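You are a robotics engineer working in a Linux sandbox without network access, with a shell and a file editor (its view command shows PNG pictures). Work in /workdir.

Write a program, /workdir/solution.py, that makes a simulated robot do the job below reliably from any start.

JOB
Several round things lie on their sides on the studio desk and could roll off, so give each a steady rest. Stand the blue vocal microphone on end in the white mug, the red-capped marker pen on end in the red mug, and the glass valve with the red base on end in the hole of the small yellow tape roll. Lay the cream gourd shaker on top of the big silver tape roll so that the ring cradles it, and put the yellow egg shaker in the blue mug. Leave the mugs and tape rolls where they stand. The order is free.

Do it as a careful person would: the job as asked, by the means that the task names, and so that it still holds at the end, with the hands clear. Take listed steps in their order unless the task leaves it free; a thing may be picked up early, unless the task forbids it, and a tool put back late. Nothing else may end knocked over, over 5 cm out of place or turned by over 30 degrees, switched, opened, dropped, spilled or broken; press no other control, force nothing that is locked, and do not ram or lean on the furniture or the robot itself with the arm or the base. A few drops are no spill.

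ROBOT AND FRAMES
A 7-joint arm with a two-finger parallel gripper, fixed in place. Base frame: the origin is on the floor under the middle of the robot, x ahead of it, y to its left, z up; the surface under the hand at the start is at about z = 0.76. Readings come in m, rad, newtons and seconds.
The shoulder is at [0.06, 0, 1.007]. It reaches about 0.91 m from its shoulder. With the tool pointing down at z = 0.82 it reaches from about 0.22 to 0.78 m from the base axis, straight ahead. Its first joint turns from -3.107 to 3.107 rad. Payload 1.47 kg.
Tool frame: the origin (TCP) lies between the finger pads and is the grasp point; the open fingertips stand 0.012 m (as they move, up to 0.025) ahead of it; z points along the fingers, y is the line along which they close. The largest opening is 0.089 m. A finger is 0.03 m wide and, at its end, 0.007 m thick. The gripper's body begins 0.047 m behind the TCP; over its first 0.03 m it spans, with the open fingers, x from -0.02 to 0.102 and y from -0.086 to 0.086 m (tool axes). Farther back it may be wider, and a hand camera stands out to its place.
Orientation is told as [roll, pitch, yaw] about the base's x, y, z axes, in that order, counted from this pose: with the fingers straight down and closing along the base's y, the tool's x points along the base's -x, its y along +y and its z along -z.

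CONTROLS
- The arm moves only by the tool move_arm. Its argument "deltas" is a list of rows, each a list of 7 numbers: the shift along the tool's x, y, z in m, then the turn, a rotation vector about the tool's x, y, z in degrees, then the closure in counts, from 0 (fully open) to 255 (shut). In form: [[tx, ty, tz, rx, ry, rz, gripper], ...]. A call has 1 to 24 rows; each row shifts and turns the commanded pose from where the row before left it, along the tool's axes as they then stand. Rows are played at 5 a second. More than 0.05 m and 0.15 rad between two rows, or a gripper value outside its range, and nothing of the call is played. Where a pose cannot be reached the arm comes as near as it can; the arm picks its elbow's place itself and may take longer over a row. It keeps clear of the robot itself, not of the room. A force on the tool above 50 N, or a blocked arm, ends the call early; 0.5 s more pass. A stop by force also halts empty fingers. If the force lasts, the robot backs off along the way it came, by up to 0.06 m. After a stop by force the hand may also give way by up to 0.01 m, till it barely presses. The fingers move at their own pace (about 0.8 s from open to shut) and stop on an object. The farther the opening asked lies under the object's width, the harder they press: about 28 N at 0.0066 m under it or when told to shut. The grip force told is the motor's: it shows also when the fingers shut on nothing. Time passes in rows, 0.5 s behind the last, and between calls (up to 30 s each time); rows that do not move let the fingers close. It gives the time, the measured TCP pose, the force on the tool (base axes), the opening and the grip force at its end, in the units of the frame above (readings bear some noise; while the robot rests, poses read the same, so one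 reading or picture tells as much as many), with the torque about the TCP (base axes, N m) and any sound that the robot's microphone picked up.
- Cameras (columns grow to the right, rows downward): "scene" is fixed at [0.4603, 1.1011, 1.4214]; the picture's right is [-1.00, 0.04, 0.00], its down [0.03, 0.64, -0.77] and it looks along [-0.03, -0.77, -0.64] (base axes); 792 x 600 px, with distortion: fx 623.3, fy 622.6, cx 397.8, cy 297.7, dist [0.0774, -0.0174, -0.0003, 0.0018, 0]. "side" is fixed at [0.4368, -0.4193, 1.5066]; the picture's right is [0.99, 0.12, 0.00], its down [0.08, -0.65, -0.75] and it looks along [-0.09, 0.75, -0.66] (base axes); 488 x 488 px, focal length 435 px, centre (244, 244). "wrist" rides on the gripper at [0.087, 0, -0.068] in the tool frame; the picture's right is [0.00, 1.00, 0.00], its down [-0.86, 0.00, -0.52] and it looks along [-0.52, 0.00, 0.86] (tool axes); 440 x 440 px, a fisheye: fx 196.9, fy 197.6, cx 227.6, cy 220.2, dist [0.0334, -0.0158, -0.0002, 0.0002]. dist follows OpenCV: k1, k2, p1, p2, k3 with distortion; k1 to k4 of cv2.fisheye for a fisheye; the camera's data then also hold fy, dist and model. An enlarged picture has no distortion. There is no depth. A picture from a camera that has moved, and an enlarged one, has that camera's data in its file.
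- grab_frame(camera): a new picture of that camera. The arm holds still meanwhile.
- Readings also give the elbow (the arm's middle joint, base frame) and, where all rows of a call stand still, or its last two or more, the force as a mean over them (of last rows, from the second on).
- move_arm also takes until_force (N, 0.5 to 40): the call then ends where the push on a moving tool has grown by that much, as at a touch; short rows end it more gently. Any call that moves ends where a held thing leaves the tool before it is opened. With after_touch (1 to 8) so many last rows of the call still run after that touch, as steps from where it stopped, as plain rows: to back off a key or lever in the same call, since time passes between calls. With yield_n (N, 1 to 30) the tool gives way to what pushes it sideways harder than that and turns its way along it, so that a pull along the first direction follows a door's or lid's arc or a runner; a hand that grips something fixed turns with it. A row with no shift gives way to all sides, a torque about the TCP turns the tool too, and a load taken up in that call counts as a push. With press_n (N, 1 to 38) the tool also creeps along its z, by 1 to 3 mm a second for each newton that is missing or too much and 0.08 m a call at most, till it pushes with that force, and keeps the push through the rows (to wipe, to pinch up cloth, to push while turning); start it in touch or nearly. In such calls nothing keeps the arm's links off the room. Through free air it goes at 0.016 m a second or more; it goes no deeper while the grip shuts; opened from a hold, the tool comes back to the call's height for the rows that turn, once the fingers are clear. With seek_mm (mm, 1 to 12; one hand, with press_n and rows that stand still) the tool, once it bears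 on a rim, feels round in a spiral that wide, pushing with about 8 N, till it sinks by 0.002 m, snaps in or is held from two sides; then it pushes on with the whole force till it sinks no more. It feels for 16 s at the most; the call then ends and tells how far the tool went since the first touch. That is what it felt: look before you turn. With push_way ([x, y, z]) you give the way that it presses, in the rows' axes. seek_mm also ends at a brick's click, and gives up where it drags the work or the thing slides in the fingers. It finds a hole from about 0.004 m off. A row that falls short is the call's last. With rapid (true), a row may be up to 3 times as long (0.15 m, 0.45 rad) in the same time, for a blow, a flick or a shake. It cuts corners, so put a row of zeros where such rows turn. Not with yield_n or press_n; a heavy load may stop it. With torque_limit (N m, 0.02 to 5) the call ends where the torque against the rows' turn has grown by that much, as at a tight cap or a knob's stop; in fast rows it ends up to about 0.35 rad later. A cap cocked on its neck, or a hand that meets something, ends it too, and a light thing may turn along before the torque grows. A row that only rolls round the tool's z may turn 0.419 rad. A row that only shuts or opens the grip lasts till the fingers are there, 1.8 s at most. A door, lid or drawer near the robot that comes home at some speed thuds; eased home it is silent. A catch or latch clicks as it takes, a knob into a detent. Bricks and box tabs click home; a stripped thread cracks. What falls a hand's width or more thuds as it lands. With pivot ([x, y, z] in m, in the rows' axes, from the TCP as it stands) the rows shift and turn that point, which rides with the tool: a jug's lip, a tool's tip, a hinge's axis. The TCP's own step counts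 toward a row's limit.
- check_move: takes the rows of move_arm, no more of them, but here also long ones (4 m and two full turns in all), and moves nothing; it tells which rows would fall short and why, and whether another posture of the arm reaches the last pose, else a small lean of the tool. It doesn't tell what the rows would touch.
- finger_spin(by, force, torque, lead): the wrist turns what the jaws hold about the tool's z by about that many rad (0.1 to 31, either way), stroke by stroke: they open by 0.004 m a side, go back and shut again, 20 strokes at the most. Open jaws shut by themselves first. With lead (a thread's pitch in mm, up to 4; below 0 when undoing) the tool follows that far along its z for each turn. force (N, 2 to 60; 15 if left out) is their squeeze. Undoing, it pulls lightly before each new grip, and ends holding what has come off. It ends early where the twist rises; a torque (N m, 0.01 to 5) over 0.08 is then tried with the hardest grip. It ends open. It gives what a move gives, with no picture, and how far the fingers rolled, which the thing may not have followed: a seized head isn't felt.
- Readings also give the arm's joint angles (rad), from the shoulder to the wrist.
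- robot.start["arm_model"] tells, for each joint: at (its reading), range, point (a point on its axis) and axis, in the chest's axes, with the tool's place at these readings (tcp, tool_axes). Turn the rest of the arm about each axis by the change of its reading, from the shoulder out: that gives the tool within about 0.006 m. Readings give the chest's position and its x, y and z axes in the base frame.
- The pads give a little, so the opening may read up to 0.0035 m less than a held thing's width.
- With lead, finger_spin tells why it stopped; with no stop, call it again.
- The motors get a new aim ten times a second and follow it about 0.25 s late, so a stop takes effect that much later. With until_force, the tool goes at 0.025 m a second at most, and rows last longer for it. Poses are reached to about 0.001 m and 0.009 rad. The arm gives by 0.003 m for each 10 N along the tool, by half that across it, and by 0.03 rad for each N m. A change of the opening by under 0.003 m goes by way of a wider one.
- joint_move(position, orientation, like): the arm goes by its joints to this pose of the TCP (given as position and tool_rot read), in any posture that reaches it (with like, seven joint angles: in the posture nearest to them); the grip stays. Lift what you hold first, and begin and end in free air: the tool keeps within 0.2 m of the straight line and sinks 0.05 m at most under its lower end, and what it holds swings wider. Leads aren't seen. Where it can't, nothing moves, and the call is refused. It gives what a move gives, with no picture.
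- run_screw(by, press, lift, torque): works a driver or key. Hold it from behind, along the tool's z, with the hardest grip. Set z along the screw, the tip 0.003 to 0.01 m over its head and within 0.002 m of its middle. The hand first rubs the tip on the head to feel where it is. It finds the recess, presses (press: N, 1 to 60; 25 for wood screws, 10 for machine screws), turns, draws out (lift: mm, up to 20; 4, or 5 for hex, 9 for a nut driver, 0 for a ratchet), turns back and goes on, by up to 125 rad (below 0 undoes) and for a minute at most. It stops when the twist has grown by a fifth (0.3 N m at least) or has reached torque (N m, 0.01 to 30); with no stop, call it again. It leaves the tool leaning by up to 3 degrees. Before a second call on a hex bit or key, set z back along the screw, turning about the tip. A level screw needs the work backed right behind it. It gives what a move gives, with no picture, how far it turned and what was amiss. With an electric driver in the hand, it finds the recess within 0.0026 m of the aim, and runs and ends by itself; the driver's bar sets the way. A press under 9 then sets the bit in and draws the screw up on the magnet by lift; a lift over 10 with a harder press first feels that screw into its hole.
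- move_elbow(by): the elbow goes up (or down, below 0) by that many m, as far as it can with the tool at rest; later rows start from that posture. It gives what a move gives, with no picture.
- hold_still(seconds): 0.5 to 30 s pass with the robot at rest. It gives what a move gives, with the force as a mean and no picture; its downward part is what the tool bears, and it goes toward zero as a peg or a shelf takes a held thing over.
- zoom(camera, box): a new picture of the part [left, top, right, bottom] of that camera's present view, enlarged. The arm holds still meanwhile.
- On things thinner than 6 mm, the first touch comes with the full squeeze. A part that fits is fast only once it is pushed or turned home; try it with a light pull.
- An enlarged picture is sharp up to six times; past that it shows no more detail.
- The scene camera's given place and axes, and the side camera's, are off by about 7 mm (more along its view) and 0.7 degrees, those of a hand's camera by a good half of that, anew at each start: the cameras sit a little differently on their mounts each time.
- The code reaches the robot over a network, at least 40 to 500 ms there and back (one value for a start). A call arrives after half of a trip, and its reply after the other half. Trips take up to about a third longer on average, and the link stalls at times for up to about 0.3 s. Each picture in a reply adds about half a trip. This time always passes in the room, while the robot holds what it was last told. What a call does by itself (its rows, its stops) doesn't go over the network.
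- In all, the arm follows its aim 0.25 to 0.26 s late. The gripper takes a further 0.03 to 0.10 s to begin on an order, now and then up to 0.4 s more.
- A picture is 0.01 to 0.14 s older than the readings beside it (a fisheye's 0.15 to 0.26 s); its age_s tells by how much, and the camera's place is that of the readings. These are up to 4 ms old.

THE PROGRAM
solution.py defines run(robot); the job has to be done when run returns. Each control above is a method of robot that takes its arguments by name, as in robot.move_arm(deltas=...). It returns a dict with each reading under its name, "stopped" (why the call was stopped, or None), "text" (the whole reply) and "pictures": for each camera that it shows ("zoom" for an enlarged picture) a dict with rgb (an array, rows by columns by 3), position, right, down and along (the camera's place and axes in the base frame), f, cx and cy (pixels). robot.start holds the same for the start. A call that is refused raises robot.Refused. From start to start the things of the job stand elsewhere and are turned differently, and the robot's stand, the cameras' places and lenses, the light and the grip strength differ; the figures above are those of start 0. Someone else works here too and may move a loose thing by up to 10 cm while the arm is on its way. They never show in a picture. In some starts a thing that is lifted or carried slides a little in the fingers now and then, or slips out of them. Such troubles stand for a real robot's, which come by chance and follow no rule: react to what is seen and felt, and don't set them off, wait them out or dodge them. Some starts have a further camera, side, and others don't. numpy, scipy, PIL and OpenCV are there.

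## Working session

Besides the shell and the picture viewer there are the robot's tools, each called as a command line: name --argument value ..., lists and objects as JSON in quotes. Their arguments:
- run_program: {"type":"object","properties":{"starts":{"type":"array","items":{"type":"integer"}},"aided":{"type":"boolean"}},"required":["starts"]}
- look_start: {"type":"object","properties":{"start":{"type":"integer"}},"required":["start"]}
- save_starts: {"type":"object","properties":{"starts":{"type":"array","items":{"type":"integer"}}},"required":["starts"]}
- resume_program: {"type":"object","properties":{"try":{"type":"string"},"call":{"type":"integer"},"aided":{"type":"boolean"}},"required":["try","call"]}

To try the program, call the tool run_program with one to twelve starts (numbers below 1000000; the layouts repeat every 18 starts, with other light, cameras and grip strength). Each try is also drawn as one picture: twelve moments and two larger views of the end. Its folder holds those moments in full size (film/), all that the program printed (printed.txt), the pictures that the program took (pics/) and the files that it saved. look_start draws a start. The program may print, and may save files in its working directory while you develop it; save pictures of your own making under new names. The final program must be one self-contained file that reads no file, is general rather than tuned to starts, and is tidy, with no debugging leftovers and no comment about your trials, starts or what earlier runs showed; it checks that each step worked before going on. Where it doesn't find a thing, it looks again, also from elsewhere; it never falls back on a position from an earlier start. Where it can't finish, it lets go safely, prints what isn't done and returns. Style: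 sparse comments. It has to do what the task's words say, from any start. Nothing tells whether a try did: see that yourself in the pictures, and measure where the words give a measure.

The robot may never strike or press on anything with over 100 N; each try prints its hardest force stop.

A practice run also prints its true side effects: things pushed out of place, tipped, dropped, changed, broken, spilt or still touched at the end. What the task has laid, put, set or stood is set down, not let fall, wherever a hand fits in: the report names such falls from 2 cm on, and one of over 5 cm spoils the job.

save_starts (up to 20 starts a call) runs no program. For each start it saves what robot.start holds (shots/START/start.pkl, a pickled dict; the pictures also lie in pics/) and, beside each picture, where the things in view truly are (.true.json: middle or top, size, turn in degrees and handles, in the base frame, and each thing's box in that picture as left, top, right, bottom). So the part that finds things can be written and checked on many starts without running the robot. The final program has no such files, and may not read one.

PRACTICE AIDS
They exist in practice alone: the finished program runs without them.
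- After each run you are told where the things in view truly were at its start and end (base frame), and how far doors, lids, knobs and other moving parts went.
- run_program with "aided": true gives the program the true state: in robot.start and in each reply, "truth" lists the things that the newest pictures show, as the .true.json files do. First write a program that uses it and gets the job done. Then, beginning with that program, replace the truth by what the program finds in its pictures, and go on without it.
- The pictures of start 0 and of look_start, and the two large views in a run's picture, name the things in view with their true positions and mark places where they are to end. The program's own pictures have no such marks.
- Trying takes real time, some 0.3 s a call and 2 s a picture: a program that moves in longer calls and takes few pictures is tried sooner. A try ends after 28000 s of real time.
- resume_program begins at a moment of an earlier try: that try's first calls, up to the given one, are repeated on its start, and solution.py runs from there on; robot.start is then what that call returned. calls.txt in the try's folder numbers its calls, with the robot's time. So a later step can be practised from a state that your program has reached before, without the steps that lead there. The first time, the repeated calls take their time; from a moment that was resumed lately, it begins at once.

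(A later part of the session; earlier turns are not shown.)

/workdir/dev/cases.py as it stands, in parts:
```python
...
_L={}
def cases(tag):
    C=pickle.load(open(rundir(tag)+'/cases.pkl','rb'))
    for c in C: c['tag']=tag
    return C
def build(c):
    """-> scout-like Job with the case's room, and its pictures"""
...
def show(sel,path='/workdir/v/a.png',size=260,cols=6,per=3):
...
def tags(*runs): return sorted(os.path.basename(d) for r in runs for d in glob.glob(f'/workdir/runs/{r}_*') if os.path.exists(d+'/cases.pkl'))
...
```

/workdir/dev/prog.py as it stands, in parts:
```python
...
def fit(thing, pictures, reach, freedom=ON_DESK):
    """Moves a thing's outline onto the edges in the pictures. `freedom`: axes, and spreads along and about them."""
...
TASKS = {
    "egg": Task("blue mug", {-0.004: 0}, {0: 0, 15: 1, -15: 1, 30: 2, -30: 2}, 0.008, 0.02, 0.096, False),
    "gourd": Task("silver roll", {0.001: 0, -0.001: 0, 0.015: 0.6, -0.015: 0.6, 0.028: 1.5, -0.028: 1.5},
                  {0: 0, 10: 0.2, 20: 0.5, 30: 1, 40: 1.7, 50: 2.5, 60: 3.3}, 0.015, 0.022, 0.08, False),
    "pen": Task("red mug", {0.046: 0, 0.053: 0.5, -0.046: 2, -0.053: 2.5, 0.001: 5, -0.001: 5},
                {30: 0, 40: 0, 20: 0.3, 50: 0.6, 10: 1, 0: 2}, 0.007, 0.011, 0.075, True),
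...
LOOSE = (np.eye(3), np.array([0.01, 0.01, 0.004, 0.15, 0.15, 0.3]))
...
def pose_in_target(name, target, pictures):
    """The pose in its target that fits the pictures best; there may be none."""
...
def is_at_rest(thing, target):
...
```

```bash
cd /workdir && cat src/i_job.py
```

```text
# ---------------------------------------------------------------- keeping track of the things

RINGS = [name for name, shape in SHAPES.items() if shape.hollow]
SURE, STILL = 0.42, 0.22   # the least match for a thing in a new place, and for one where it is expected
MOUNT_ERROR = np.array([0.004, 0.004, 0.009, 0.007, 0.007, 0.007])
LOOSE = (np.eye(3), np.array([0.01, 0.01, 0.004, 0.15, 0.15, 0.3]))
SEATED = 0.0045   # a valve that stops shorter of its place than this is on the roll's rim
IN_FINGERS = np.array([0.01, 0.001, 0.01, 0.01, 0.2, 0.01])


def expect(stopped):
    if stopped:
        raise Trouble(stopped)


def laid_flat(thing):
    centre, axis = thing.shape.lying(thing.centre[:2], np.arctan2(thing.axis[1], thing.axis[0]))
    return Thing(thing.name, centre, axis, thing.score)


def resting_poses(name, target):
    """Centres and axes that a thing may have come to rest with in its target."""
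    shape = SHAPES[name]
    if not TASKS[name].stands:
        x, y, yaw = combinations([-0.012, 0, 0.012], [-0.012, 0, 0.012], np.radians(np.arange(0, 360, 20)))
        height = 0.029 if name == "egg" else 0.082
        return target.centre + np.column_stack([x, y, np.full(len(x), height)]), heading(yaw)
    play = target.shape.bore - shape.radius_at(0.0)
    slide, lean, yaw = combinations(np.linspace(0, play, 4), [0, 1], np.radians(np.arange(0, 360, 15)))
    axes = unit((lean * (play + slide))[:, None] * heading(yaw) + 0.095 * UP)
    centres = target.centre + 0.008 * UP - slide[:, None] * heading(yaw) - shape.foot * axes
    return (np.vstack([centres, centres]), np.vstack([axes, -axes])) if name == "pen" else (centres, axes)


def pose_in_target(name, target, pictures):
    """The pose in its target that fits the pictures best; there may be none."""
    if name != "valve":
        return best_poses(name, *resting_poses(name, target), pictures, LOOSE, 4)[:1]
    leans = grid([-0.4, -0.4], [0.5, 0.5], 0.2).reshape(-1, 2)   # colours alone don't tell these apart
    fits = [fit(Thing(name, target.centre + 0.012 * UP + 0.036 * axis, axis), pictures, 0.008, LOOSE)
            for axis in unit([[*lean, 1] for lean in leans if norm(lean) < 0.5])]
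    return [max(fits, key=lambda thing: thing.score)]


def propped_poses(name, middle):
    """Centres and axes of a thing near this point that lies on a tape roll, or has only one end on the desk."""
    shape, steps = SHAPES[name], np.linspace(-0.05, 0.05, 11)
    postures = [(0, SHAPES[roll].top) for roll in RINGS if "roll" in roll]
    for tilt in np.radians([12, 25, 40, 60, 80]):
        postures += [(sign * tilt, shape.top * np.sin(tilt)) for sign in (1, -1)]
    x, y, yaw, k = combinations(steps, steps, np.radians(np.arange(0, 360, 15)), range(len(postures)))
    tilt, lift = np.array(postures)[k].T
    axes = unit(heading(yaw) + np.tan(tilt)[:, None] * UP)
    return level(middle) + np.column_stack([x, y, DESK + shape.rest * np.cos(tilt) + lift]), axes


def is_at_rest(thing, target):
    task, offset = TASKS[thing.name], thing.centre - target.centre
    if thing.name == "valve":
        return norm(level(offset)) < 0.007 and offset[2] < task.floor + 0.005 and thing.axis[2] > 0.98
    if thing.name == "gourd":
        return norm(level(offset)) < 0.022 and abs(offset[2] - task.floor) < 0.012
    return norm(level(offset)) < target.shape.bore + 0.005 and offset[2] < task.floor + 0.012


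class Scout:
    """Moves the empty or laden hand about, and finds out where things are."""

    def __init__(self, robot):
        self.arm, self.room = Arm(robot), Room()
        self.eyes, self.planner = Eyes(self.arm, self.room), Planner(self.arm.chain, self.room)
        self.held, self.done, self.lost = None, set(), set(SHAPES)
        scene = self.eyes.latest["scene"]
        aim = scene.told + scene.told_axes[2] * (DESK - scene.told[2]) / scene.told_axes[2, 2]
        self.bearing = np.arctan2(aim[1], aim[0] - SHOULDER[0])

    def travel(self, goal):
        """Goes to a posture if there is a clear way to it."""
        route = self.planner.route(self.arm.q, goal, self.arm.width, self.held)
        for posture in route or []:
            before, stopped = self.arm.q, self.arm.jump(posture)
            if stopped and "left the tool" not in stopped:
                self.planner.avoid([self.arm.q, posture])
                self.arm.jump(before)
            expect(stopped)
        return route is not None

    def overview(self, swings, radius=0.47):
        """Wrist pictures from high above the desk."""
        swings = np.array(swings, float)
        p = SHOULDER + radius * heading(self.bearing + 0.4 * swings) + 1.18 * UP
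        q, ok = self.arm.chain.inverse(p, tool_axes(0 * p - UP, heading(self.bearing + 1.7 * swings)))
        postures = q[ok] if self.arm.q[6] * q[0, 6] > 0 else q[ok][::-1]
        return [self.eyes.frame("wrist") for posture in postures if self.travel(posture)] or [self.eyes.frame("wrist")]

    def inspect(self, point, distance, name):
        """Yields wrist pictures of a point, each from another side."""
        cost, q, R = self.planner.lookouts(point, distance, self.arm.width, name)
        for _ in range(min(len(q), 4)):
            k = np.argmin(cost + travel(self.arm.q, q))
            cost = cost + 3 * ramp(angle_between(R[:, :, 0], R[k, :, 0]), 2.2, 0)
            if self.travel(q[k]):
                yield self.eyes.frame("wrist")

    def note(self, thing):
        self.room.things[thing.name] = thing
        self.lost.discard(thing.name)

    def in_hand(self, name):
        return self.held is not None and self.held.name == name

    def candidates(self, name, pictures, middle, span):
        """The best place on the desk for a thing, apart from the others; there may be none."""
        radius = SHAPES[name].radius
        others = [other for other in self.room.things.values()
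                  if other.name not in self.done | self.lost | {name} and not self.in_hand(other.name)]

        def free(centres):
            gaps = [norm(level(centres - other.centre)) - other.shape.radius if other.shape.hollow
                    else thing_distance(level(centres) + other.centre[2] * UP, other) for other in others]
            if self.room.inland is not None:
                gaps.append(self.room.look_up(self.room.inland, centres) + 0.045)
            return np.min(gaps + [np.ones(len(centres))], 0) > 0.5 * radius

        return search(name, pictures, middle, span, free)[:1]

    def find(self, name, pictures, middle=None, span=0.13):
        """Looks for a thing where it was and around, and notes where it is if the pictures show it well enough."""
        known, found = self.room.things.get(name), []
        if known is not None:
            flat = abs(known.centre[2] - DESK - known.shape.rest) < 0.002
            found = [fit(known, pictures, 0.004, ON_DESK if flat else LOOSE)]
        if not found or found[0].score < 0.55:
            for other in self.candidates(name, pictures, known.centre if middle is None else middle, span):
                # A patch of lamplight looks much like the gourd.
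                doubtful = name == "gourd" and name not in self.lost and norm(other.centre - known.centre) > 0.03
                if not found or other.score > found[0].score + (0.18 if doubtful else 0.05):
                    found.insert(0, other)
        for thing in found:
            moved = name in self.lost or norm(thing.centre - known.centre) > 0.015
            distinct = name in RINGS and name != "white mug"   # nothing else looks like these
            if thing.score > (SURE - 0.06 * distinct if moved else STILL):
                self.note(thing)
                if "mug" in name and moved:
                    self.room.handles[name] = find_handle(thing, pictures)
                return True
        return False

    def refresh(self, pictures):
        """Notices things that someone has moved."""
        for name, thing in list(self.room.things.items()):
            if name in self.done | self.lost or self.in_hand(name):
                continue
            seen = sum(colour_score(name, thing.centre[None], thing.axis[None], picture)[2][0] for picture in pictures)
            if seen > 0.5 and match(thing, pictures) < 0.28:
                self.find(name, pictures)

    def tune_cameras(self, views):
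        """Corrects all camera mounts by the rings in these wrist pictures and in the fixed cameras' latest."""
        rings = [self.room.things[name] for name in RINGS if name not in self.lost]
        sightings = [(view, fit(ring, [view], 0.006)) for view in views for ring in rings]
        for camera in self.eyes.fixed:
            picture = self.eyes.latest[camera]
            sightings += [(picture, seen) for ring in rings
                          for seen in search(ring.name, [picture], ring.centre, 0.05)[:1]]
        sightings = [(picture, ring) for picture, ring in sightings if ring.score > 0.33]
        if sightings:
            spreads = [(error, MOUNT_ERROR * (0.55 if camera == "wrist" else 1))
                       for camera, error in self.eyes.errors.items()]
            self.room.things.update(calibrate(sightings, spreads))

    def survey(self):
        expect(self.arm.line(level(self.arm.p) + max(self.arm.p[2], 1.18) * UP))
        views = self.overview([-1, 0, 1])
        for name in RINGS:
            self.find(name, views, SHOULDER, 1.05)
        self.tune_cameras(views)
        pictures = views + [self.eyes.latest[camera] for camera in self.eyes.fixed]
        for name in [name for name, ring in self.room.things.items() if match(ring, pictures) < 0.55]:
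            del self.room.things[name]
            self.room.handles.pop(name, None)
            self.lost.add(name)
        self.room.map_clutter(wood_map(pictures))
        for name in SHAPES:
            if name in self.lost:
                self.find(name, pictures, SHOULDER, 1.05)
        wood = wood_map(pictures)
        self.room.lamp = find_lamp(wood)
        self.room.map_clutter(wood)
        for name in [name for name in SHAPES if name in self.lost]:
            self.seek_out(name)
        if "yellow roll" not in self.lost:
            near = list(islice(self.inspect(self.room.things["yellow roll"].centre, 0.22, "yellow roll"), 2))
            self.tune_cameras(views + near)
            pictures += near
        for name in self.room.handles:
            if match(self.room.things[name], pictures) > SURE:
                self.room.handles[name] = find_handle(self.room.things[name], pictures)

    def examine(self, name, point):
        """Looks for a thing around a point from close by; it may have come to rest on or in something."""
        pictures = list(islice(self.inspect(point, 0.25, name), 2)) + self.eyes.close_ups(self.eyes.fixed, point, 0.14)
        if not pictures:
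            return False
        flat = self.room.things[name].score if self.find(name, pictures, point) else 0
        if name in TASKS:
            for thing in best_poses(name, *propped_poses(name, point), pictures, LOOSE, 6)[:1]:
                if thing.score > max(flat + 0.06, SURE):
                    self.note(thing)
        return name not in self.lost

    def seek_out(self, name):
        """Looks all over the desk for a thing, from one place after another."""
        self.lost.add(name)
        hints = [replace(self.room.things[name], score=0.3)] if name in self.room.things else []
        for swings, radius in (([0], 0.47), ([-0.7, 0.7], 0.38), ([-1.6, 1.6], 0.45)):
            pictures = self.overview(swings, radius) + [self.eyes.frame(camera) for camera in self.eyes.fixed]
            self.refresh(pictures)
            hints += self.candidates(name, pictures, SHOULDER, 1.05)
            if name in TASKS and TASKS[name].target not in self.lost:
                hints += pose_in_target(name, self.room.things[TASKS[name].target], pictures)
            hints.sort(key=lambda hint: -hint.score)
            if any(self.examine(name, hint.centre) for hint in hints[:2]):
                self.room.tell_from_clutter([self.room.things[name]])
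                return True
            hints = hints[2:]
        return False

    def gauge(self, pictures, margin=0.15):
        """Measures how the held thing sits in the fingers, and tells whether it has slid or turned there.

        A pose far from the known one must match the pictures better by `margin`.
        """
        held, p, R = self.held, self.arm.p, self.arm.R
        pad = np.array([0, 0, fingertip(self.arm.width) - 0.012])
        along, across, twist = combinations(np.linspace(-0.03, 0.03, 13), [-0.007, 0, 0.007],
                                            np.radians(np.arange(-48, 49, 8)))
        turns = turn(twist[:, None] * [0, 1, 0])
        offsets = held.centre - pad + np.outer(along, held.axis) + np.outer(across, np.cross([0, 1, 0], held.axis))
        centres = p + (pad + np.einsum("nij,nj->ni", turns, offsets)) @ R.T
        best = fit(held.in_room(p, R), pictures, 0.004, (R, IN_FINGERS))
        for other in best_poses(held.name, centres, turns @ held.axis @ R.T, pictures, (R, IN_FINGERS), 3)[:1]:
            if other.score > max(best.score + margin, 0.3):
                best = replace(other, side=best.side)
        if best.score > STILL:
            self.held = best.in_tool(p, R)
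            self.note(best)
        return norm(self.held.centre - held.centre) > 0.007 or angle_between(self.held.axis, held.axis) > 0.12

    def spot_in_target(self, name, pictures, least):
        """Looks for a thing in its target; notes where it is, and whether it rests there as it should."""
        target = self.room.things[TASKS[name].target]
        for thing in pose_in_target(name, target, pictures):
            if is_at_rest(thing, target) and thing.score > least:
                self.done.add(name)
            if thing.score > (least if is_at_rest(thing, target) else SURE):
                self.note(thing)
                return True
        return False

    def confirm(self, name, pictures):
        """Whether the thing rests where it should; looks from further sides until that is clear."""
        target = self.room.things[TASKS[name].target]
        spot = target.centre + {"egg": 0.05, "pen": 0.12, "microphone": 0.14}.get(name, TASKS[name].floor) * UP
        self.done.discard(name)
        self.lost.add(name)
        if name != "valve":   # whether that leans shows only from above
            self.spot_in_target(name, pictures + self.eyes.close_ups(self.eyes.fixed, spot, 0.11), 0.3)
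        for view in islice(self.inspect(spot, 0.24, name), 0 if name in self.done else 2):
            self.spot_in_target(name, [view] + self.eyes.close_ups(self.eyes.errors, spot, 0.11), 0.26)
            if name in self.done:
                break
        return name in self.done


# ---------------------------------------------------------------- the job

class Job(Scout):
    def __init__(self, robot):
        super().__init__(robot)
        self.grip = 0.0   # the opening at which the held thing was last measured
        self.may_spiral = True

    def approach(self, name, regrasp):
        """Goes to just before the best grasp; gives it, and whether it allows to put the thing in its place."""
        for _, grasp, final in self.planner.plans(self.room.things[name], regrasp, np.inf)[:6]:
            self.arm.fingers(grasp.width)
            if self.travel(grasp.q):
                return grasp, final
        raise Trouble(f"no way to take the {name}")

    def locate(self, name):
        if name in self.lost and not self.seek_out(name):
            raise Trouble(f"the {name} is not to be seen")

    def line_up(self, name, regrasp):
        """Approaches a thing until a last look shows it where the grasp expects it."""
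        for _ in range(4):
            planned = self.room.things[name]
            grasp, final = self.approach(name, regrasp)
            pictures = [self.eyes.frame("wrist"), self.eyes.frame("scene")]
            if not (self.find(name, pictures)
                    or self.find(name, self.eyes.close_ups(self.eyes.errors, planned.centre, 0.14))):
                self.lost.add(name)
                raise Trouble(f"the {name} is gone from its place")
            self.refresh(pictures)
            thing = self.room.things[name]
            swivel = np.arcsin(np.cross(planned.axis, thing.axis)[2]) * np.sign(planned.axis @ thing.axis)
            turned = angle_between(planned.axis, thing.axis) if TASKS[name].stands else abs(swivel)
            if norm(thing.centre - planned.centre) < 0.008 and turned < (0.4 if name == "egg" else 0.12):
                change = turn(swivel * UP)
                p, outer, away = (thing.centre + change @ (point - planned.centre)
                                  for point in (grasp.p, grasp.outer, grasp.away))
                return replace(grasp, p=p, R=change @ grasp.R, outer=outer, away=away), final
        raise Trouble(f"the {name} does not stay put")

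    def pick_up(self, name, regrasp):
        """Takes a thing; tells whether this grasp allows to put it in its place."""
        arm = self.arm
        grasp, final = self.line_up(name, regrasp)
        thing = self.room.things[name]
        expect(arm.settle(grasp.outer, grasp.R))
        arm.line(grasp.p, grasp.R, step=0.005, until_force=8)
        arrived = norm(arm.p - grasp.p) < (0.008 if name == "gourd" else 0.004)
        if arrived:
            arm.fingers(0)
        else:
            self.planner.avoid([arm.q])
        if not (arrived and -0.007 < arm.width - 2 * thing.shape.radius_at(0.0) < 0.012):
            arm.fingers(grasp.width)
            arm.line(grasp.outer, grasp.R)
            self.lost.add(name)
            raise Trouble(f"the fingers missed the {name}" if arrived else f"the way to the {name} is blocked")
        held = thing.in_tool(arm.p, arm.R)
        self.held = replace(held, centre=held.centre * [1, 0, 1], axis=unit(held.axis * [1, 0, 1]))
        self.grip = arm.width
        expect(arm.line(grasp.away, grasp.R, step=0.01))
        self.check_grip(near_desk=True)
        return final

    def holds(self):
        return self.held is not None and self.arm.width > 0.5 * self.held.shape.radius

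    def check_grip(self, near_desk=False):
        """Fingers that have closed further have the thing only by their tips. It is then set down if that is near."""
        arm, held = self.arm, self.held
        if not self.holds():
            raise Trouble(f"the {held.name} slipped out")
        if arm.width > self.grip - {"gourd": 0.0065, "pen": 0.004}.get(held.name, 0.0022):
            return
        out = unit(UP - held.axis[2] * held.axis)
        reach = ([0, 0, fingertip(arm.width)] - held.centre) @ out + PAD_HALF * abs(out[0])
        beyond = np.sqrt(max(held.shape.radius_at(0.0) ** 2 - (arm.width / 2 - 0.001) ** 2, 0))
        self.held, self.grip = replace(held, centre=held.centre + (reach + beyond) * out), arm.width
        if near_desk or arm.force[2] > 3:
            self.set_down_here()
            raise Trouble(f"the {held.name} slid out to the fingertips")

    def carry(self, destinations):
        """Takes the held thing to just above the best of the destinations that it can get to."""
        arm = self.arm

        def here(end):
            return norm(end.outer - arm.p) < 0.03 and np.abs(end.R - arm.R).max() < 0.2

        self.check_grip()
        ends = sorted(destinations(self.held, arm.width),
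                      key=lambda end: end.cost + 2 * travel(arm.q, end.q) - here(end))
        for end in ends[:2] + ends[2:30:4]:
            if here(end) or self.travel(end.q):
                self.check_grip()
                expect(arm.settle(end.outer, end.R))
                self.note(self.held.in_room(arm.p, arm.R))
                return end
        raise Trouble(f"no way to put the {self.held.name} down")

    def lower(self, end):
        """Lets the held thing down till it touches; tells how far short of its planned place that was."""
        arm, way = self.arm, unit(end.p - end.outer)
        if not arm.line(end.p - 0.013 * way, end.R, step=0.005, until_force=4):
            arm.line(end.p + 0.04 * way, end.R, step=0.0012, until_force=2.5)
        if not self.holds():
            raise Trouble(f"the {self.held.name} slipped out")
        short = (end.p - arm.p) @ way
        self.note(self.held.in_room(arm.p, arm.R))
        return short

    def seat_valve(self, end, short):
        """Eases the valve in if its base has stopped on the roll's rim; tells how far short it is then."""
        def sunk():
            return short - (self.arm.p - end.p) @ UP

        if not SEATED <= short < 0.015:
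            return short
        self.arm.press_down(press_n=9)
        if sunk() < 0.004 and self.may_spiral:
            # A spiral that runs its full course can turn the roll a little, so none follows such a one.
            self.may_spiral = self.arm.press_down(press_n=3, seek_mm=5) is not None
        return 0.0 if sunk() > 0.004 else short - sunk()

    def let_go(self, end):
        arm = self.arm
        self.note(self.held.in_room(arm.p, arm.R))
        self.held = None
        arm.fingers(arm.width + 0.005)
        if end.width > arm.width + 0.003:
            arm.fingers(end.width)
        arm.line(arm.p + end.away - end.p, step=0.01)

    def take_aim(self, margin):
        """Holds the thing over its target, as a last look at both shows them."""
        arm, name, things = self.arm, self.held.name, self.room.things
        target = TASKS[name].target
        end = self.carry(self.planner.placings)
        for _ in range(3):
            spot = (things[name].centre + things[target].centre + 0.05 * UP) / 2
            pictures = [self.eyes.frame("wrist")] + self.eyes.close_ups(
                self.eyes.fixed, spot, 0.18 if name == "microphone" else 0.13)
            if self.gauge(pictures, margin) and name == "valve":   # its hole leaves no room for doubt
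                raise Trouble("the valve has slid in the fingers")
            if not self.find(target, pictures):
                self.find(target, [self.eyes.frame(camera) for camera in self.eyes.errors])
            looked_from, end = arm.p, self.carry(self.planner.placings)
            if norm(arm.p - looked_from) < 0.02:
                break
        return end

    def put_in_place(self):
        name, things = self.held.name, self.room.things
        target = TASKS[name].target
        early, late = {"valve": (SEATED, 0.008), "gourd": (0.013, 0.036)}.get(name, (0.018, 0.036))
        for margin in (0.15, 0.05, 0.05):
            end = self.take_aim(margin)
            aim, short = things[target].centre, self.lower(end)
            if name == "valve":
                short = self.seat_valve(end, short)
            self.refresh([self.eyes.frame("wrist"), self.eyes.frame("scene")])
            if -late < short < early and norm(things[target].centre - aim) < 0.015 and self.holds():
                self.let_go(end)
                return
            expect(self.arm.line(end.outer, end.R, step=0.01))
        self.lost.add(target)
        raise Trouble(f"the {name} does not go into the {target}")

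    def lay_down(self):
        name = self.held.name
        self.carry(self.planner.layings)
        self.gauge([self.eyes.frame("wrist")] + self.eyes.close_ups(self.eyes.fixed, self.arm.p, 0.15))
        end = self.carry(self.planner.layings)
        self.lower(end)
        self.let_go(end)
        self.note(laid_flat(self.room.things[name]))
        if not self.find(name, [self.eyes.frame("wrist"), self.eyes.frame("scene")]):
            self.lost.add(name)

    def set_down_here(self):
        """Lowers the hand till what it may still hold touches something, opens it and draws it back."""
        arm = self.arm
        if self.holds() and arm.force[2] < 3:
            arm.line(level(arm.p) + DESK * UP, step=0.003, until_force=3)
        self.note(laid_flat(self.held.in_room(arm.p, arm.R)))
        self.lost.add(self.held.name)
        arm.fingers(min(arm.width + 0.03, 2 * self.held.shape.radius + 0.015))
        self.held = None
        arm.line(arm.p + 0.03 * UP - 0.03 * arm.R[:, 2], step=0.005, until_force=10)

    def recover(self):
        """After trouble: sets down what the hand still holds, and takes the hand out of the way."""
        arm = self.arm
        arm.rest(1.0)
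        with suppress(Trouble, ValueError):
            if self.holds():
                self.check_grip()
                if norm(arm.force) > 5:
                    arm.line(arm.p + 0.015 * unit(arm.force), step=0.003, until_force=10)
                self.lay_down()
        if self.held is not None:
            self.set_down_here()
        with suppress(Trouble, ValueError):
            self.overview([0])

    def stow(self, name, may_wait):
        target = TASKS[name].target
        self.locate(target)
        self.locate(name)
        if is_at_rest(self.room.things[name], self.room.things[target]):
            self.done.add(name)
            return
        if may_wait and not self.planner.plans(self.room.things[name], True, HEMMED_IN_COST):
            return   # until its neighbours are out of the way
        if not self.pick_up(name, regrasp=True):
            self.lay_down()
            self.locate(name)
            self.pick_up(name, regrasp=False)
        self.put_in_place()
        if not self.confirm(name, [self.eyes.frame("wrist")]):
            raise Trouble(f"the {name} is not seen at rest")

    def attempt(self, step, *arguments):
        try:
            step(*arguments)
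        except (Trouble, ValueError) as trouble:
            print(f"Trouble: {trouble}")
            self.recover()
            return False
        return True

    def review(self):
        """Checks once more, with the hand clear, that all that was done still holds."""
        pictures = self.overview([0]) + [self.eyes.frame(camera) for camera in self.eyes.fixed]
        self.refresh(pictures)
        for name in sorted(self.done):
            if match(self.room.things[name], pictures) < 0.35 or name == "valve":
                self.confirm(name, pictures)
        self.overview([0])

    def work(self):
        if not any(self.attempt(self.survey) for _ in range(3)):
            return
        for lap in range(4):
            for name, task in TASKS.items():
                for _ in range(2):
                    if name in self.done or self.attempt(self.stow, name, lap == 0 and task.stands):
                        break
            self.attempt(self.review)
            if self.done == set(TASKS):
                return


def run(robot):
    job = Job(robot)
    job.work()
    left = [f"the {name} is not at rest with the {task.target}" for name, task in TASKS.items() if name not in job.done]
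    print("Not done: " + "; ".join(left) if left else "All five things are at rest.")
```

```bash
cd /workdir && tail -n +72 runs/032_start166/dbg.txt | cut -c1-220; cat runs/032_start166/printed.txt | tail -20; ls runs/032_start166/pics | grep png | tail -50 | tr '\n' ' '
```

```text
171  266.0s cpu  53 at_rest egg n3 True True 0.87 off[-3.0, -1.0, 26.0] err[1.0, 0.0, -2.0] yaw -89/-88 elev 0/tilt36 z[0.758, 0.819]
172  266.0s cpu  54 at_rest microphone n3 False False 0.30 off[0.0, 3.0, 114.0] err[1.0, 3.0, 2.0] yaw -120/60 elev 89/tilt88 z[0.766, 0.979]
177  271.1s cpu  55 at_rest microphone n3 False False 0.20 off[-4.0, 21.0, 115.0] err[-2.0, 21.0, 3.0] yaw -55/60 elev 86/tilt88 z[0.766, 0.979]
182  277.3s cpu  56 at_rest microphone n3 False False 0.19 off[10.0, 15.0, 113.0] err[11.0, 14.0, 1.0] yaw 167/60 elev 88/tilt88 z[0.766, 0.979]
187  282.7s cpu  58 at_rest valve n3 True True 0.64 off[0.0, 0.0, 49.0] err[1.0, -1.0, 2.0] yaw 152/-36 elev 89/tilt90 z[0.76, 0.855]
201  303.2s cpu  61 find microphone n3 False 0.48 at [733.0, 361.0] err[2.0, 4.0, 3.0] yaw -111/60 elev 87/tilt88 z[0.766, 0.979]
201  303.2s cpu  63 examine microphone [733.0, 361.0, 875.0] False False
208  314.4s cpu  64 find microphone n3 False 0.48 at [733.0, 361.0] err[2.0, 4.0, 3.0] yaw -111/60 elev 87/tilt88 z[0.766, 0.979]
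208  314.4s cpu  66 examine microphone [716.0, 341.0, 869.0] False False
215  325.1s cpu  67 find silver roll n3 True 0.26 at [609.0, 47.0] err[0.0, -0.0, 0.0]
222  336.4s cpu  71 find microphone n3 False 0.48 at [733.0, 361.0] err[2.0, 4.0, 3.0] yaw -111/60 elev 87/tilt88 z[0.766, 0.979]
222  336.4s cpu  73 examine microphone [732.0, 360.0, 875.0] False False
229  347.6s cpu  74 find microphone n3 False 0.48 at [733.0, 361.0] err[2.0, 4.0, 3.0] yaw -111/60 elev 87/tilt88 z[0.766, 0.979]
229  347.6s cpu  76 examine microphone [264.0, 478.0, 781.0] False False
244  374.8s cpu  80 find microphone n3 False 0.48 at [733.0, 361.0] err[2.0, 4.0, 3.0] yaw -111/60 elev 87/tilt88 z[0.766, 0.979]
244  374.8s cpu  82 examine microphone [733.0, 359.0, 874.0] False False
252  387.9s cpu  83 find microphone n3 False 0.48 at [733.0, 361.0] err[2.0, 4.0, 3.0] yaw -111/60 elev 87/tilt88 z[0.766, 0.979]
252  387.9s cpu  85 examine microphone [911.0, 331.0, 781.0] False False
252  387.9s cpu  85 sought ('microphone',) False
252  387.9s cpu  85 stow TROUBLE the microphone is not to be seen
256  396.1s cpu  85 recovered
267  408.5s cpu  87 find microphone n3 True 0.42 at [732.0, 360.0] err[1.0, 3.0, 2.0] yaw -74/60 elev 89/tilt88 z[0.766, 0.979]
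267  408.5s cpu  89 examine microphone [733.0, 361.0, 875.0] True 0.42 err[1.0, 3.0, 2.0] yaw -74/60 elev 89/tilt88 z[0.766, 0.979]
267  408.5s cpu  89 sought ('microphone',) True
272  416.5s cpu  90 at_rest microphone n3 False False 0.29 off[0.0, 3.0, 114.0] err[2.0, 3.0, 2.0] yaw -121/60 elev 89/tilt88 z[0.766, 0.979]
277  421.1s cpu  91 at_rest microphone n3 True True 0.50 off[-2.0, 5.0, 114.0] err[-1.0, 4.0, 2.0] yaw -18/60 elev 87/tilt88 z[0.766, 0.979]
282  425.3s cpu  92 at_rest valve n3 True True 0.69 off[-1.0, 1.0, 48.0] err[0.0, -0.0, 1.0] yaw 173/-36 elev 90/tilt90 z[0.76, 0.855]
285  431.0s cpu  92 end
Trouble: the microphone is not to be seen
All five things are at rest.
wall 507s cpu 93s calls 285 rss 238MB
202_zoom.png 206_wrist.png 207_zoom.png 208_zoom.png 211_wrist.png 212_zoom.png 213_zoom.png 216_wrist.png 220_wrist.png 221_scene.png 224_wrist.png 227_wrist.png 228_zoom.png 232_wrist.png 235_wrist.png 236_zoom.png 239_wrist.png 242_wrist.png 243_scene.png 246_wrist.png 249_wrist.png 250_zoom.png 254_wrist.png 257_wrist.png 258_zoom.png 262_wrist.png 266_wrist.png 267_scene.png 270_wrist.png 273_wrist.png 274_zoom.png 278_wrist.png 282_wrist.png 283_zoom.png 287_wrist.png 290_wrist.png 291_scene.png 294_wrist.png 297_wrist.png 298_zoom.png 301_wrist.png 302_scene.png 303_zoom.png 306_wrist.png 307_zoom.png 308_zoom.png 311_wrist.png 312_zoom.png 313_zoom.png 316_wrist.png 
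```

```bash
cd /workdir && cat dev/cases.py; cat src/h_eyes.py
```

```text
import sys; sys.path.insert(0,'/workdir/dev')
from prog import *; import prog; from logs import *; from draw import overlay; from mont import mont
from types import SimpleNamespace as NS
_L={}
def cases(tag):
    C=pickle.load(open(rundir(tag)+'/cases.pkl','rb'))
    for c in C: c['tag']=tag
    return C
def build(c):
    """-> scout-like Job with the case's room, and its pictures"""
    if c['tag'] not in _L: _L[c['tag']]=load_log(c['tag'])
    L=_L[c['tag']]; rob=Replay(L); job=Job(rob)
    for k,e in c['errors'].items():
        if k in job.eyes.errors: job.eyes.errors[k][:]=e
    job.room.things={t[0]:Thing(*t) for t in c['things']}; job.held=c['held'] and Thing(*c['held']); job.done=set(c['done']); job.lost=set(c.get('lost',set(SHAPES)-set(job.room.things)))
    pics=[]
    for i,key,cam,p,R,w,q in c['pics']:
        a=job.arm; a.p,a.R,a.width,a.q=p,R,w,q
        d=L[i][2]['pictures'][key]; pics.append(job.eyes.develop(cam,dict(d,rgb=cv2.imread(d['file'])[...,::-1].copy())))
        pics[-1].label=cam+('Z' if key=='zoom' else '')
    return job,pics
def show(sel,path='/workdir/v/a.png',size=260,cols=6,per=3):
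    ims=[]
    for tag,call,name in sel:
        c=[c for c in cases(tag) if c['call']==call and c['name']==name][-1]; job,pics=build(c); th=Thing(*c['thing']) if c['thing'] else job.room.things[name]
        for p in (pics+[None]*per)[:per]:
            if p is None: ims.append(np.zeros((size,size,3),np.uint8)); continue
            col,_,seen=colour_score(name,th.centre[None],th.axis[None],p)
            ims.append(overlay(p,[th],size,label=f'{call} {p.label} m{match(th,[p]):.2f} c{col[0]:.2f} s{seen[0]:.2f}'))
    mont(ims,cols,path)
import glob
def tags(*runs): return sorted(os.path.basename(d) for r in runs for d in glob.glob(f'/workdir/runs/{r}_*') if os.path.exists(d+'/cases.pkl'))
def true_thing(c):
    """The true pose in a case, where the truth entry determines it."""
    t,n=c['truth'],c['name']
    if not t: return None
    m=np.array(t['centre'],float); y=np.radians(t['yaw']); sh=SHAPES[n]; z0,z1=t['foot_top_z']
    if 'mug' in n: return Thing(n,level(m-0.019*heading(y))+DESK*UP,UP)
    if sh.hollow: return Thing(n,level(m)+DESK*UP,UP)
    if abs(m[2]-DESK-sh.rest)<0.005: return Thing(n,*sh.lying(m[:2],np.array(y-(0 if n in('gourd','pen') else np.pi/2))))
    if n=='valve' and abs(t['tilt']-90)<2 and z1-z0>0.094: return Thing(n,m+[0,0,0.0003],UP)
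def state(tag,call):
    """A Job as it stood at this call (room from the last case before it)."""
    C=cases(tag); c0=[c for c in C if c['call']==10][-1]; job,pics=build(c0); wood=wood_map(pics)
    job.room.lamp=find_lamp(wood); job.room.map_clutter(wood)
    job.room.handles={n:find_handle(t,pics) for n,t in job.room.things.items() if 'mug' in n}
    c=[c for c in C if c['call']<=call][-1]; job.room.things={t[0]:Thing(*t) for t in c['things']}; job.held=c['held'] and Thing(*c['held']); job.done=c['done']
    L=_L[tag]; job.arm.note(next(x[2] for x in L[call::-1] if isinstance(x[2],dict) and 'grip_width' in x[2]))
    return job,L
# ---------------------------------------------------------------- looking

class Eyes:
    def __init__(self, arm, room):
        self.arm, self.room = arm, room
        shown = arm.robot.start["pictures"]
        self.errors = {camera: np.zeros(6) for camera in shown}
        self.gains = {camera: white_balance(data["rgb"]) for camera, data in shown.items()}
        self.fixed = [camera for camera in shown if camera != "wrist"]
        self.latest = {camera: self.develop(camera, data) for camera, data in shown.items()}

    def develop(self, camera, data):
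        p, R, width = self.arm.p, self.arm.R, self.arm.width
        joints = self.arm.chain.forward(self.arm.q[None])[2][0]
        links = [joints[1], joints[3], joints[5], p - 0.2 * R[:, 2]] if camera != "wrist" else []

        def hides(eye, points, name):
            hidden = hand_hides(p, R, width, eye, points) | self.room.hides(eye, points, name)
            for a, b in zip(links, links[1:]):
                hidden |= rod_hides(a, b, 0.06, eye, points - eye)
            return hidden

        return Picture(data, self.errors[camera], self.gains[camera], hides)

    def frame(self, camera):
        if camera == "wrist":
            self.arm.rest()   # its pictures lag behind
        self.latest[camera] = self.develop(camera, self.arm.robot.grab_frame(camera=camera)["pictures"][camera])
        return self.latest[camera]

    def close_ups(self, cameras, point, radius):
        """Enlarged pictures of the space around a point; the wrist camera must not have moved since its frame."""
        pictures = []
        for camera in cameras:
            lens = self.latest[camera]
            uv = lens.project(point)
            half = np.clip(lens.focal[0] * radius / norm(point - lens.position), lens.size[0] / 12, lens.size[1] / 3)
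            if lens.covers(uv):
                uv = np.clip(uv, half, lens.size - half)
                try:
                    reply = self.arm.robot.zoom(camera=camera, box=[*(uv - half).tolist(), *(uv + half).tolist()])
                except self.arm.robot.Refused:
                    continue
                pictures.append(self.develop(camera, reply["pictures"]["zoom"]))
        return pictures
```

```bash
cd /workdir && export OPENBLAS_NUM_THREADS=1 && cat > /tmp/a.py <<'E'
import sys; sys.path.insert(0,'/workdir/dev')
from cases import *
t='032_start166'
show([(t,172,'microphone'),(t,177,'microphone'),(t,182,'microphone'),(t,277,'microphone')],size=300,cols=6)
E
python3 /tmp/a.py
```

```text
(no output)
```

View /workdir/v/a.png

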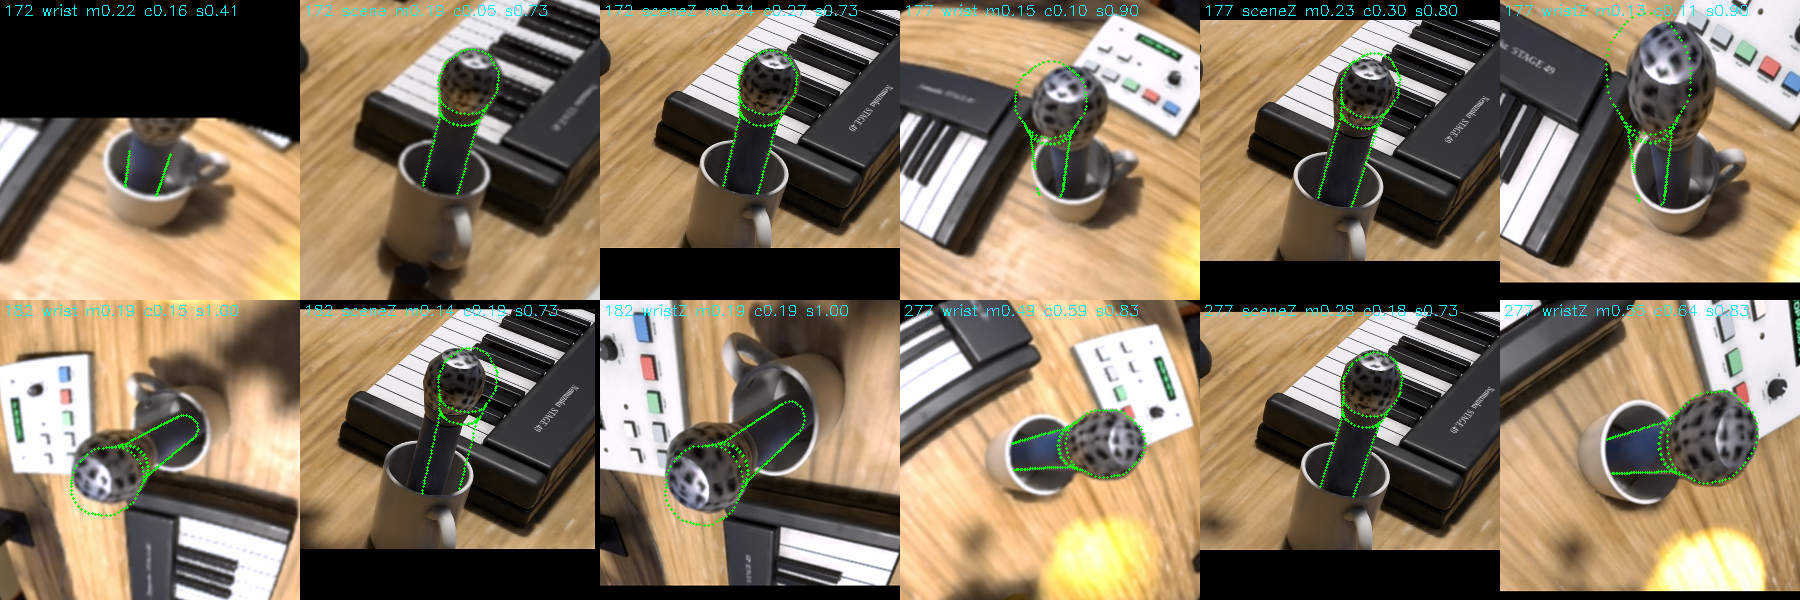

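```bash
cd /workdir && export OPENBLAS_NUM_THREADS=1 && cat > /tmp/a.py <<'E'
import sys,time; sys.path.insert(0,'/workdir/dev')
from cases import *
t0=time.time()
for t in tags('029','031','032'):
    for c in cases(t):
        if c.get('kind')=='at_rest' or True:
            pass
    ks=set(c.get('kind') for c in cases(t)); break
print(ks, cases(t)[0].keys())
E
python3 /tmp/a.py; grep -n "def best_poses" -A22 src/c_vision.py; grep -n "at_rest" dev/harness.py
```

```text
{'gauge', 'rest', 'find'} dict_keys(['kind', 'name', 'call', 'pics', 'res', 'args', 'thing', 'truth', 'errors', 'things', 'held', 'done', 'lost', 'handles', 'lamp', 'tag'])
316:def best_poses(name, centres, axes, pictures, freedom, count):
317-    """Fits the most promising of many poses to the pictures, best first."""
318-    def promise(rows, hasty):
319-        colour, on_desk, seen = np.transpose([colour_score(name, centres[rows], axes[rows], picture, hasty)
320-                                              for picture in pictures], (1, 0, 2))
321-        return best_views(colour * (on_desk if freedom is ON_DESK else 1), seen)
322-
323-    rows, places = np.arange(len(centres)), np.hstack([centres, 0.025 * axes])
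324-    size = min(SHAPES[name].radius, 0.02)
325-    if len(rows) > 600:
326-        scores = np.concatenate([promise(part, True) for part in np.array_split(rows, len(rows) // 3000 + 1)])
327-        rows = np.array(strongest(places, scores, 400, 0.4 * size), int)
328-    picks = strongest(places[rows], promise(rows, False), count, size) if len(rows) else []
329-    found, reach = [], max(0.008, 0.35 * SHAPES[name].radius)
330-    for k in rows[picks]:
331-        found.append(fit(Thing(name, centres[k], axes[k]), pictures, reach, freedom))
332-        if len(found) > 1 and max(thing.score for thing in found) > 0.5:
333-            break
334-    found.sort(key=lambda thing: -thing.score)
335-    again = [fit(thing, pictures, reach, freedom) for thing in found[:2] if 0.15 < found[0].score < 0.5]
336-    return sorted(found + again, key=lambda thing: -thing.score)
337-
338-
68:        say('at_rest',name,f'n{len(pics)}',res,name in s.done,f and f"{f.score:.2f} off{r(f.centre-s.room.things[P.TASKS[name].target].centre,1000,0)} {err(f)}")
```

```bash
cd /workdir && grep -h "at_rest" runs/02[6-9]_*/dbg.txt runs/03[12]_*/dbg.txt | awk '{for(i=1;i<=NF;i++) if($i=="at_rest"){print $(i+1), $(i+3), $(i+4)}}' | sort | uniq -c
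```

```text
     27 egg False False
     83 egg True True
      8 gourd False False
     53 gourd True True
      5 microphone False False
     57 microphone True True
      4 pen False False
     54 pen True True
    134 valve True True
```

```bash
cd /workdir && export OPENBLAS_NUM_THREADS=1 && sed -n 55,75p dev/harness.py; cat > /tmp/a.py <<'E'
import sys,time; sys.path.insert(0,'/workdir/dev')
from cases import *
import cases as CS
t0=time.time()
for t in tags('026','027','028','029','031','032'):
    for c in cases(t):
        if c['kind']=='rest' and not c['res']:
            job,pics=build(c); n=c['name']; known=job.room.things[n]; tg=job.room.things[TASKS[n].target]
            a=pose_in_target(n,tg,pics); b=fit(known,pics,0.008,LOOSE)
            tr=np.array(c['truth']['centre']) if c['truth'] else None
            e=lambda th: None if tr is None else np.round((th.centre-tr)*1000)
            print(t,c['call'],n,'grid',a and round(a[0].score,2),a and e(a[0]),'known',round(b.score,2),e(b),is_at_rest(b,tg),'| true off',None if tr is None else np.round((tr-tg.centre)*1000))
    CS._L.clear()
    if time.time()-t0>500: break
E
python3 /tmp/a.py
```

```text
    def a_find(s,res,b,name,pics,*a):
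        case('find',s,name,pics,res,a); th=s.room.things.get(name); say('find',name,f'n{len(pics)}',res,th and f'{th.score:.2f} at {r(th.centre[:2],1000,0)} {err(th)}')
    wrap(P.Scout,'find',a_find)
    def a_gauge(s,res,b,pics,*a):
        h=s.held; th=h.in_room(s.arm.p,s.arm.R); case('gauge',s,h.name,pics,h is not b,(b.centre,b.axis,b.side),th)
        say('gauge',h.name,f'{h.score:.2f}' if h is not b else 'KEPT',[round(P.match(th,[p]),2) for p in pics],'moved',r(h.centre-b.centre),f'{np.degrees(P.angle_between(h.axis,b.axis)):.1f}deg',err(th),f'w{s.arm.width*1000:.1f}')
    wrap(P.Scout,'gauge',a_gauge,lambda s,*a:s.held)
    bp=P.pose_in_target; last={}
    def best_poses(*a):
        last['f']=bp(*a); return last['f']
    P.pose_in_target=best_poses
    def a_rest(s,res,b,name,pics,least):
        f=last['f'][0] if last['f'] else None; case('rest',s,name,pics,res,None,f)
        say('at_rest',name,f'n{len(pics)}',res,name in s.done,f and f"{f.score:.2f} off{r(f.centre-s.room.things[P.TASKS[name].target].centre,1000,0)} {err(f)}")
    wrap(P.Scout,'spot_in_target',a_rest)
    def a_choose(s,res,b,name,*a):
        m,final=res; h=s.room.things[name].in_tool(m.p,m.R)
        say('choose',name,'final' if final else 'LAY',f"cost{m.cost:.1f} tilt{np.degrees(P.angle_between(m.R[:,2],-P.UP)):.0f} pitch{np.degrees(np.arcsin(-h.axis[2])):.0f} s{-h.centre@h.axis*1000:.0f} w{m.width*1000:.0f}",r(m.q,1,1))
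    wrap(P.Job,'approach',a_choose)
    for n in ('stow','review'): wrap(P.Job,n,lambda *a:None)
    wrap(P.Scout,'examine',lambda s,res,b,name,pt:say('examine',name,r(pt,1000,0),res,res and f'{s.room.things[name].score:.2f} '+err(s.room.things[name])))
027_start134 75 gourd grid 0.23 [ 5. -9.  1.] known 0.39 [-1. -1.  1.] True | true off [-3. -1. 82.]
027_start137 180 egg grid 0.23 [-3. -3.  1.] known 0.23 [-0.  0. -1.] True | true off [-3.  4. 28.]
027_start138 107 gourd grid 0.22 [-0. -0. -0.] known 0.21 [1. 1. 0.] True | true off [-3. -2. 82.]
027_start138 222 egg grid 0.09 [ 1. -8.  1.] known 0.0 [-2.  2. -1.] True | true off [-2. -1. 28.]
027_start139 48 egg grid 0.14 [ 9. 14.  1.] known 0.04 [-4.  2. 73.] True | true off [ 3. -2. 28.]
027_start140 180 egg grid 0.13 [-6.  8. -0.] known 0.0 [-0.  2. -2.] True | true off [ 4.  3. 29.]
027_start142 82 gourd grid 0.19 [  6. -13.  -0.] known 0.29 [ 2. -0.  2.] True | true off [ 3.  3. 81.]
028_start131 173 egg grid 0.29 [0. 8. 1.] known 0.33 [-6.  0. -0.] True | true off [-6. -6. 28.]
028_start144 260 egg grid 0.0 [ 6. 11. -5.] known 0.0 [ 0. 10. -4.] True | true off [-5. -4. 33.]
028_start144 366 egg grid 0.0 [ 6. 11. -5.] known 0.0 [ 1.  0. -5.] True | true off [-5. -4. 33.]
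028_start144 470 egg grid 0.0 [ 6. 11. -5.] known 0.0 [ 1.  0. -5.] True | true off [-5. -4. 33.]
028_start144 575 egg grid 0.0 [ 6. 11. -5.] known 0.0 [ 1.  0. -6.] True | true off [-5. -4. 33.]
028_start145 112 pen grid 0.25 [2. 8. 0.] known 0.13 [0. 0. 1.] True | true off [-0.  1. 74.]
028_start146 197 egg grid 0.0 [ 2.  2. -0.] known 0.0 [7. 1. 0.] True | true off [-2.  3. 28.]
028_start149 81 gourd grid 0.2 [-1. -4. -2.] known 0.2 [ 1. -1.  2.] True | true off [ 0. -1. 83.]
028_start152 103 pen grid 0.24 [16.  4.  0.] known 0.22 [-2. -2. -0.] True | true off [ 3.  3. 74.]
029_start144 109 gourd grid 0.22 [-15.  11.   1.] known 0.5 [-0. -2.  1.] True | true off [ 1. -0. 81.]
029_start144 208 egg grid 0.04 [-20.  -5.   1.] known 0.0 [ 4.  1. -1.] True | true off [ 7. -7. 28.]
029_start144 214 microphone grid 0.1 [7. 1. 1.] known 0.11 [ 5.  2. -0.] True | true off [ -1.   1. 112.]
029_start154 138 egg grid 0.05 [-8. -8. -4.] known 0.0 [ 3.  3. -4.] True | true off [-5. -4. 33.]
029_start154 188 egg grid 0.06 [-7. 16. -4.] known 0.0 [ 2.  3. -4.] True | true off [-5. -4. 33.]
029_start155 174 egg grid 0.21 [-11.  -3.   0.] known 0.0 [ 0.  2. -2.] True | true off [-5.  4. 28.]
029_start156 168 egg grid 0.22 [-5.  4.  2.] known 0.44 [-1. -1. -1.] True | true off [-1.  5. 28.]
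029_start158 185 egg grid 0.04 [-12. -11.   1.] known 0.0 [-0. -2.  1.] True | true off [-0.  1. 28.]
029_start158 242 egg grid 0.04 [-12. -11.   1.] known 0.0 [ 0. -1. -1.] True | true off [-0.  1. 28.]
029_start159 168 egg grid 0.01 [  5. -12.   1.] known 0.0 [ 1. -2.  1.] True | true off [ 7.  0. 28.]
029_start160 78 gourd grid 0.24 [-5. -6.  1.] known 0.33 [1. 1. 3.] True | true off [ 1. -1. 82.]
029_start160 110 pen grid 0.27 [3. 1. 1.] known 0.27 [ 2.  2. -0.] True | true off [-0.  1. 74.]
029_start160 192 egg grid 0.0 [ 3. 11.  0.] known 0.0 [4. 4. 1.] True | true off [ 4. -1. 28.]
029_start161 103 pen grid 0.29 [-2.  0.  1.] known 0.27 [ 3. -2.  1.] True | true off [-3.  1. 74.]
029_start163 172 egg grid 0.23 [ 3. -6. -0.] known 0.0 [ 1. -4. -1.] True | true off [ 9. -1. 29.]
031_start167 189 egg grid 0.13 [  7. -10.   1.] known 0.12 [ 5. -3. -0.] True | true off [-3.  2. 28.]
031_start185 272 egg grid 0.22 [ 3.  6. -1.] known 0.27 [ 2. -1. -1.] True | true off [ -1. -10.  30.]
032_start166 166 egg grid 0.25 [-6. 13.  1.] known 0.34 [5. 3. 1.] True | true off [-5. -1. 28.]
032_start166 172 microphone grid 0.3 [1. 3. 2.] known 0.28 [2. 3. 3.] True | true off [ -1.   0. 112.]
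032_start166 177 microphone grid 0.2 [-2. 21.  3.] known 0.3 [2. 4. 3.] True | true off [ -1.   0. 112.]
032_start166 182 microphone grid 0.19 [11. 14.  1.] known 0.3 [2. 4. 3.] True | true off [ -1.   0. 112.]
032_start166 272 microphone grid 0.29 [2. 3. 2.] known 0.29 [2. 3. 2.] True | true off [ -1.   0. 112.]
032_start168 168 egg grid 0.29 [-11.   5.   1.] known 0.35 [ 0.  1. -1.] True | true off [-4.  5. 28.]
032_start169 137 egg grid 0.01 [-18.  -8.   1.] known 0.0 [ 0. -1. -1.] True | true off [ 7. -3. 28.]
032_start169 206 egg grid 0.01 [-18.  -8.   1.] known 0.0 [-0. -1. -1.] True | true off [ 7. -3. 28.]
032_start170 75 gourd grid 0.22 [ 12. -15.  -2.] known 0.34 [-1. -2.  1.] True | true off [ 3.  0. 83.]
032_start173 171 egg grid 0.04 [  7. -15.   1.] known 0.0 [-1. -1. -2.] True | true off [-5.  6. 28.]
032_start203 76 gourd grid 0.28 [-5. -3. -3.] known 0.27 [-4. -2. -1.] True | true off [ 0. -4. 83.]
```

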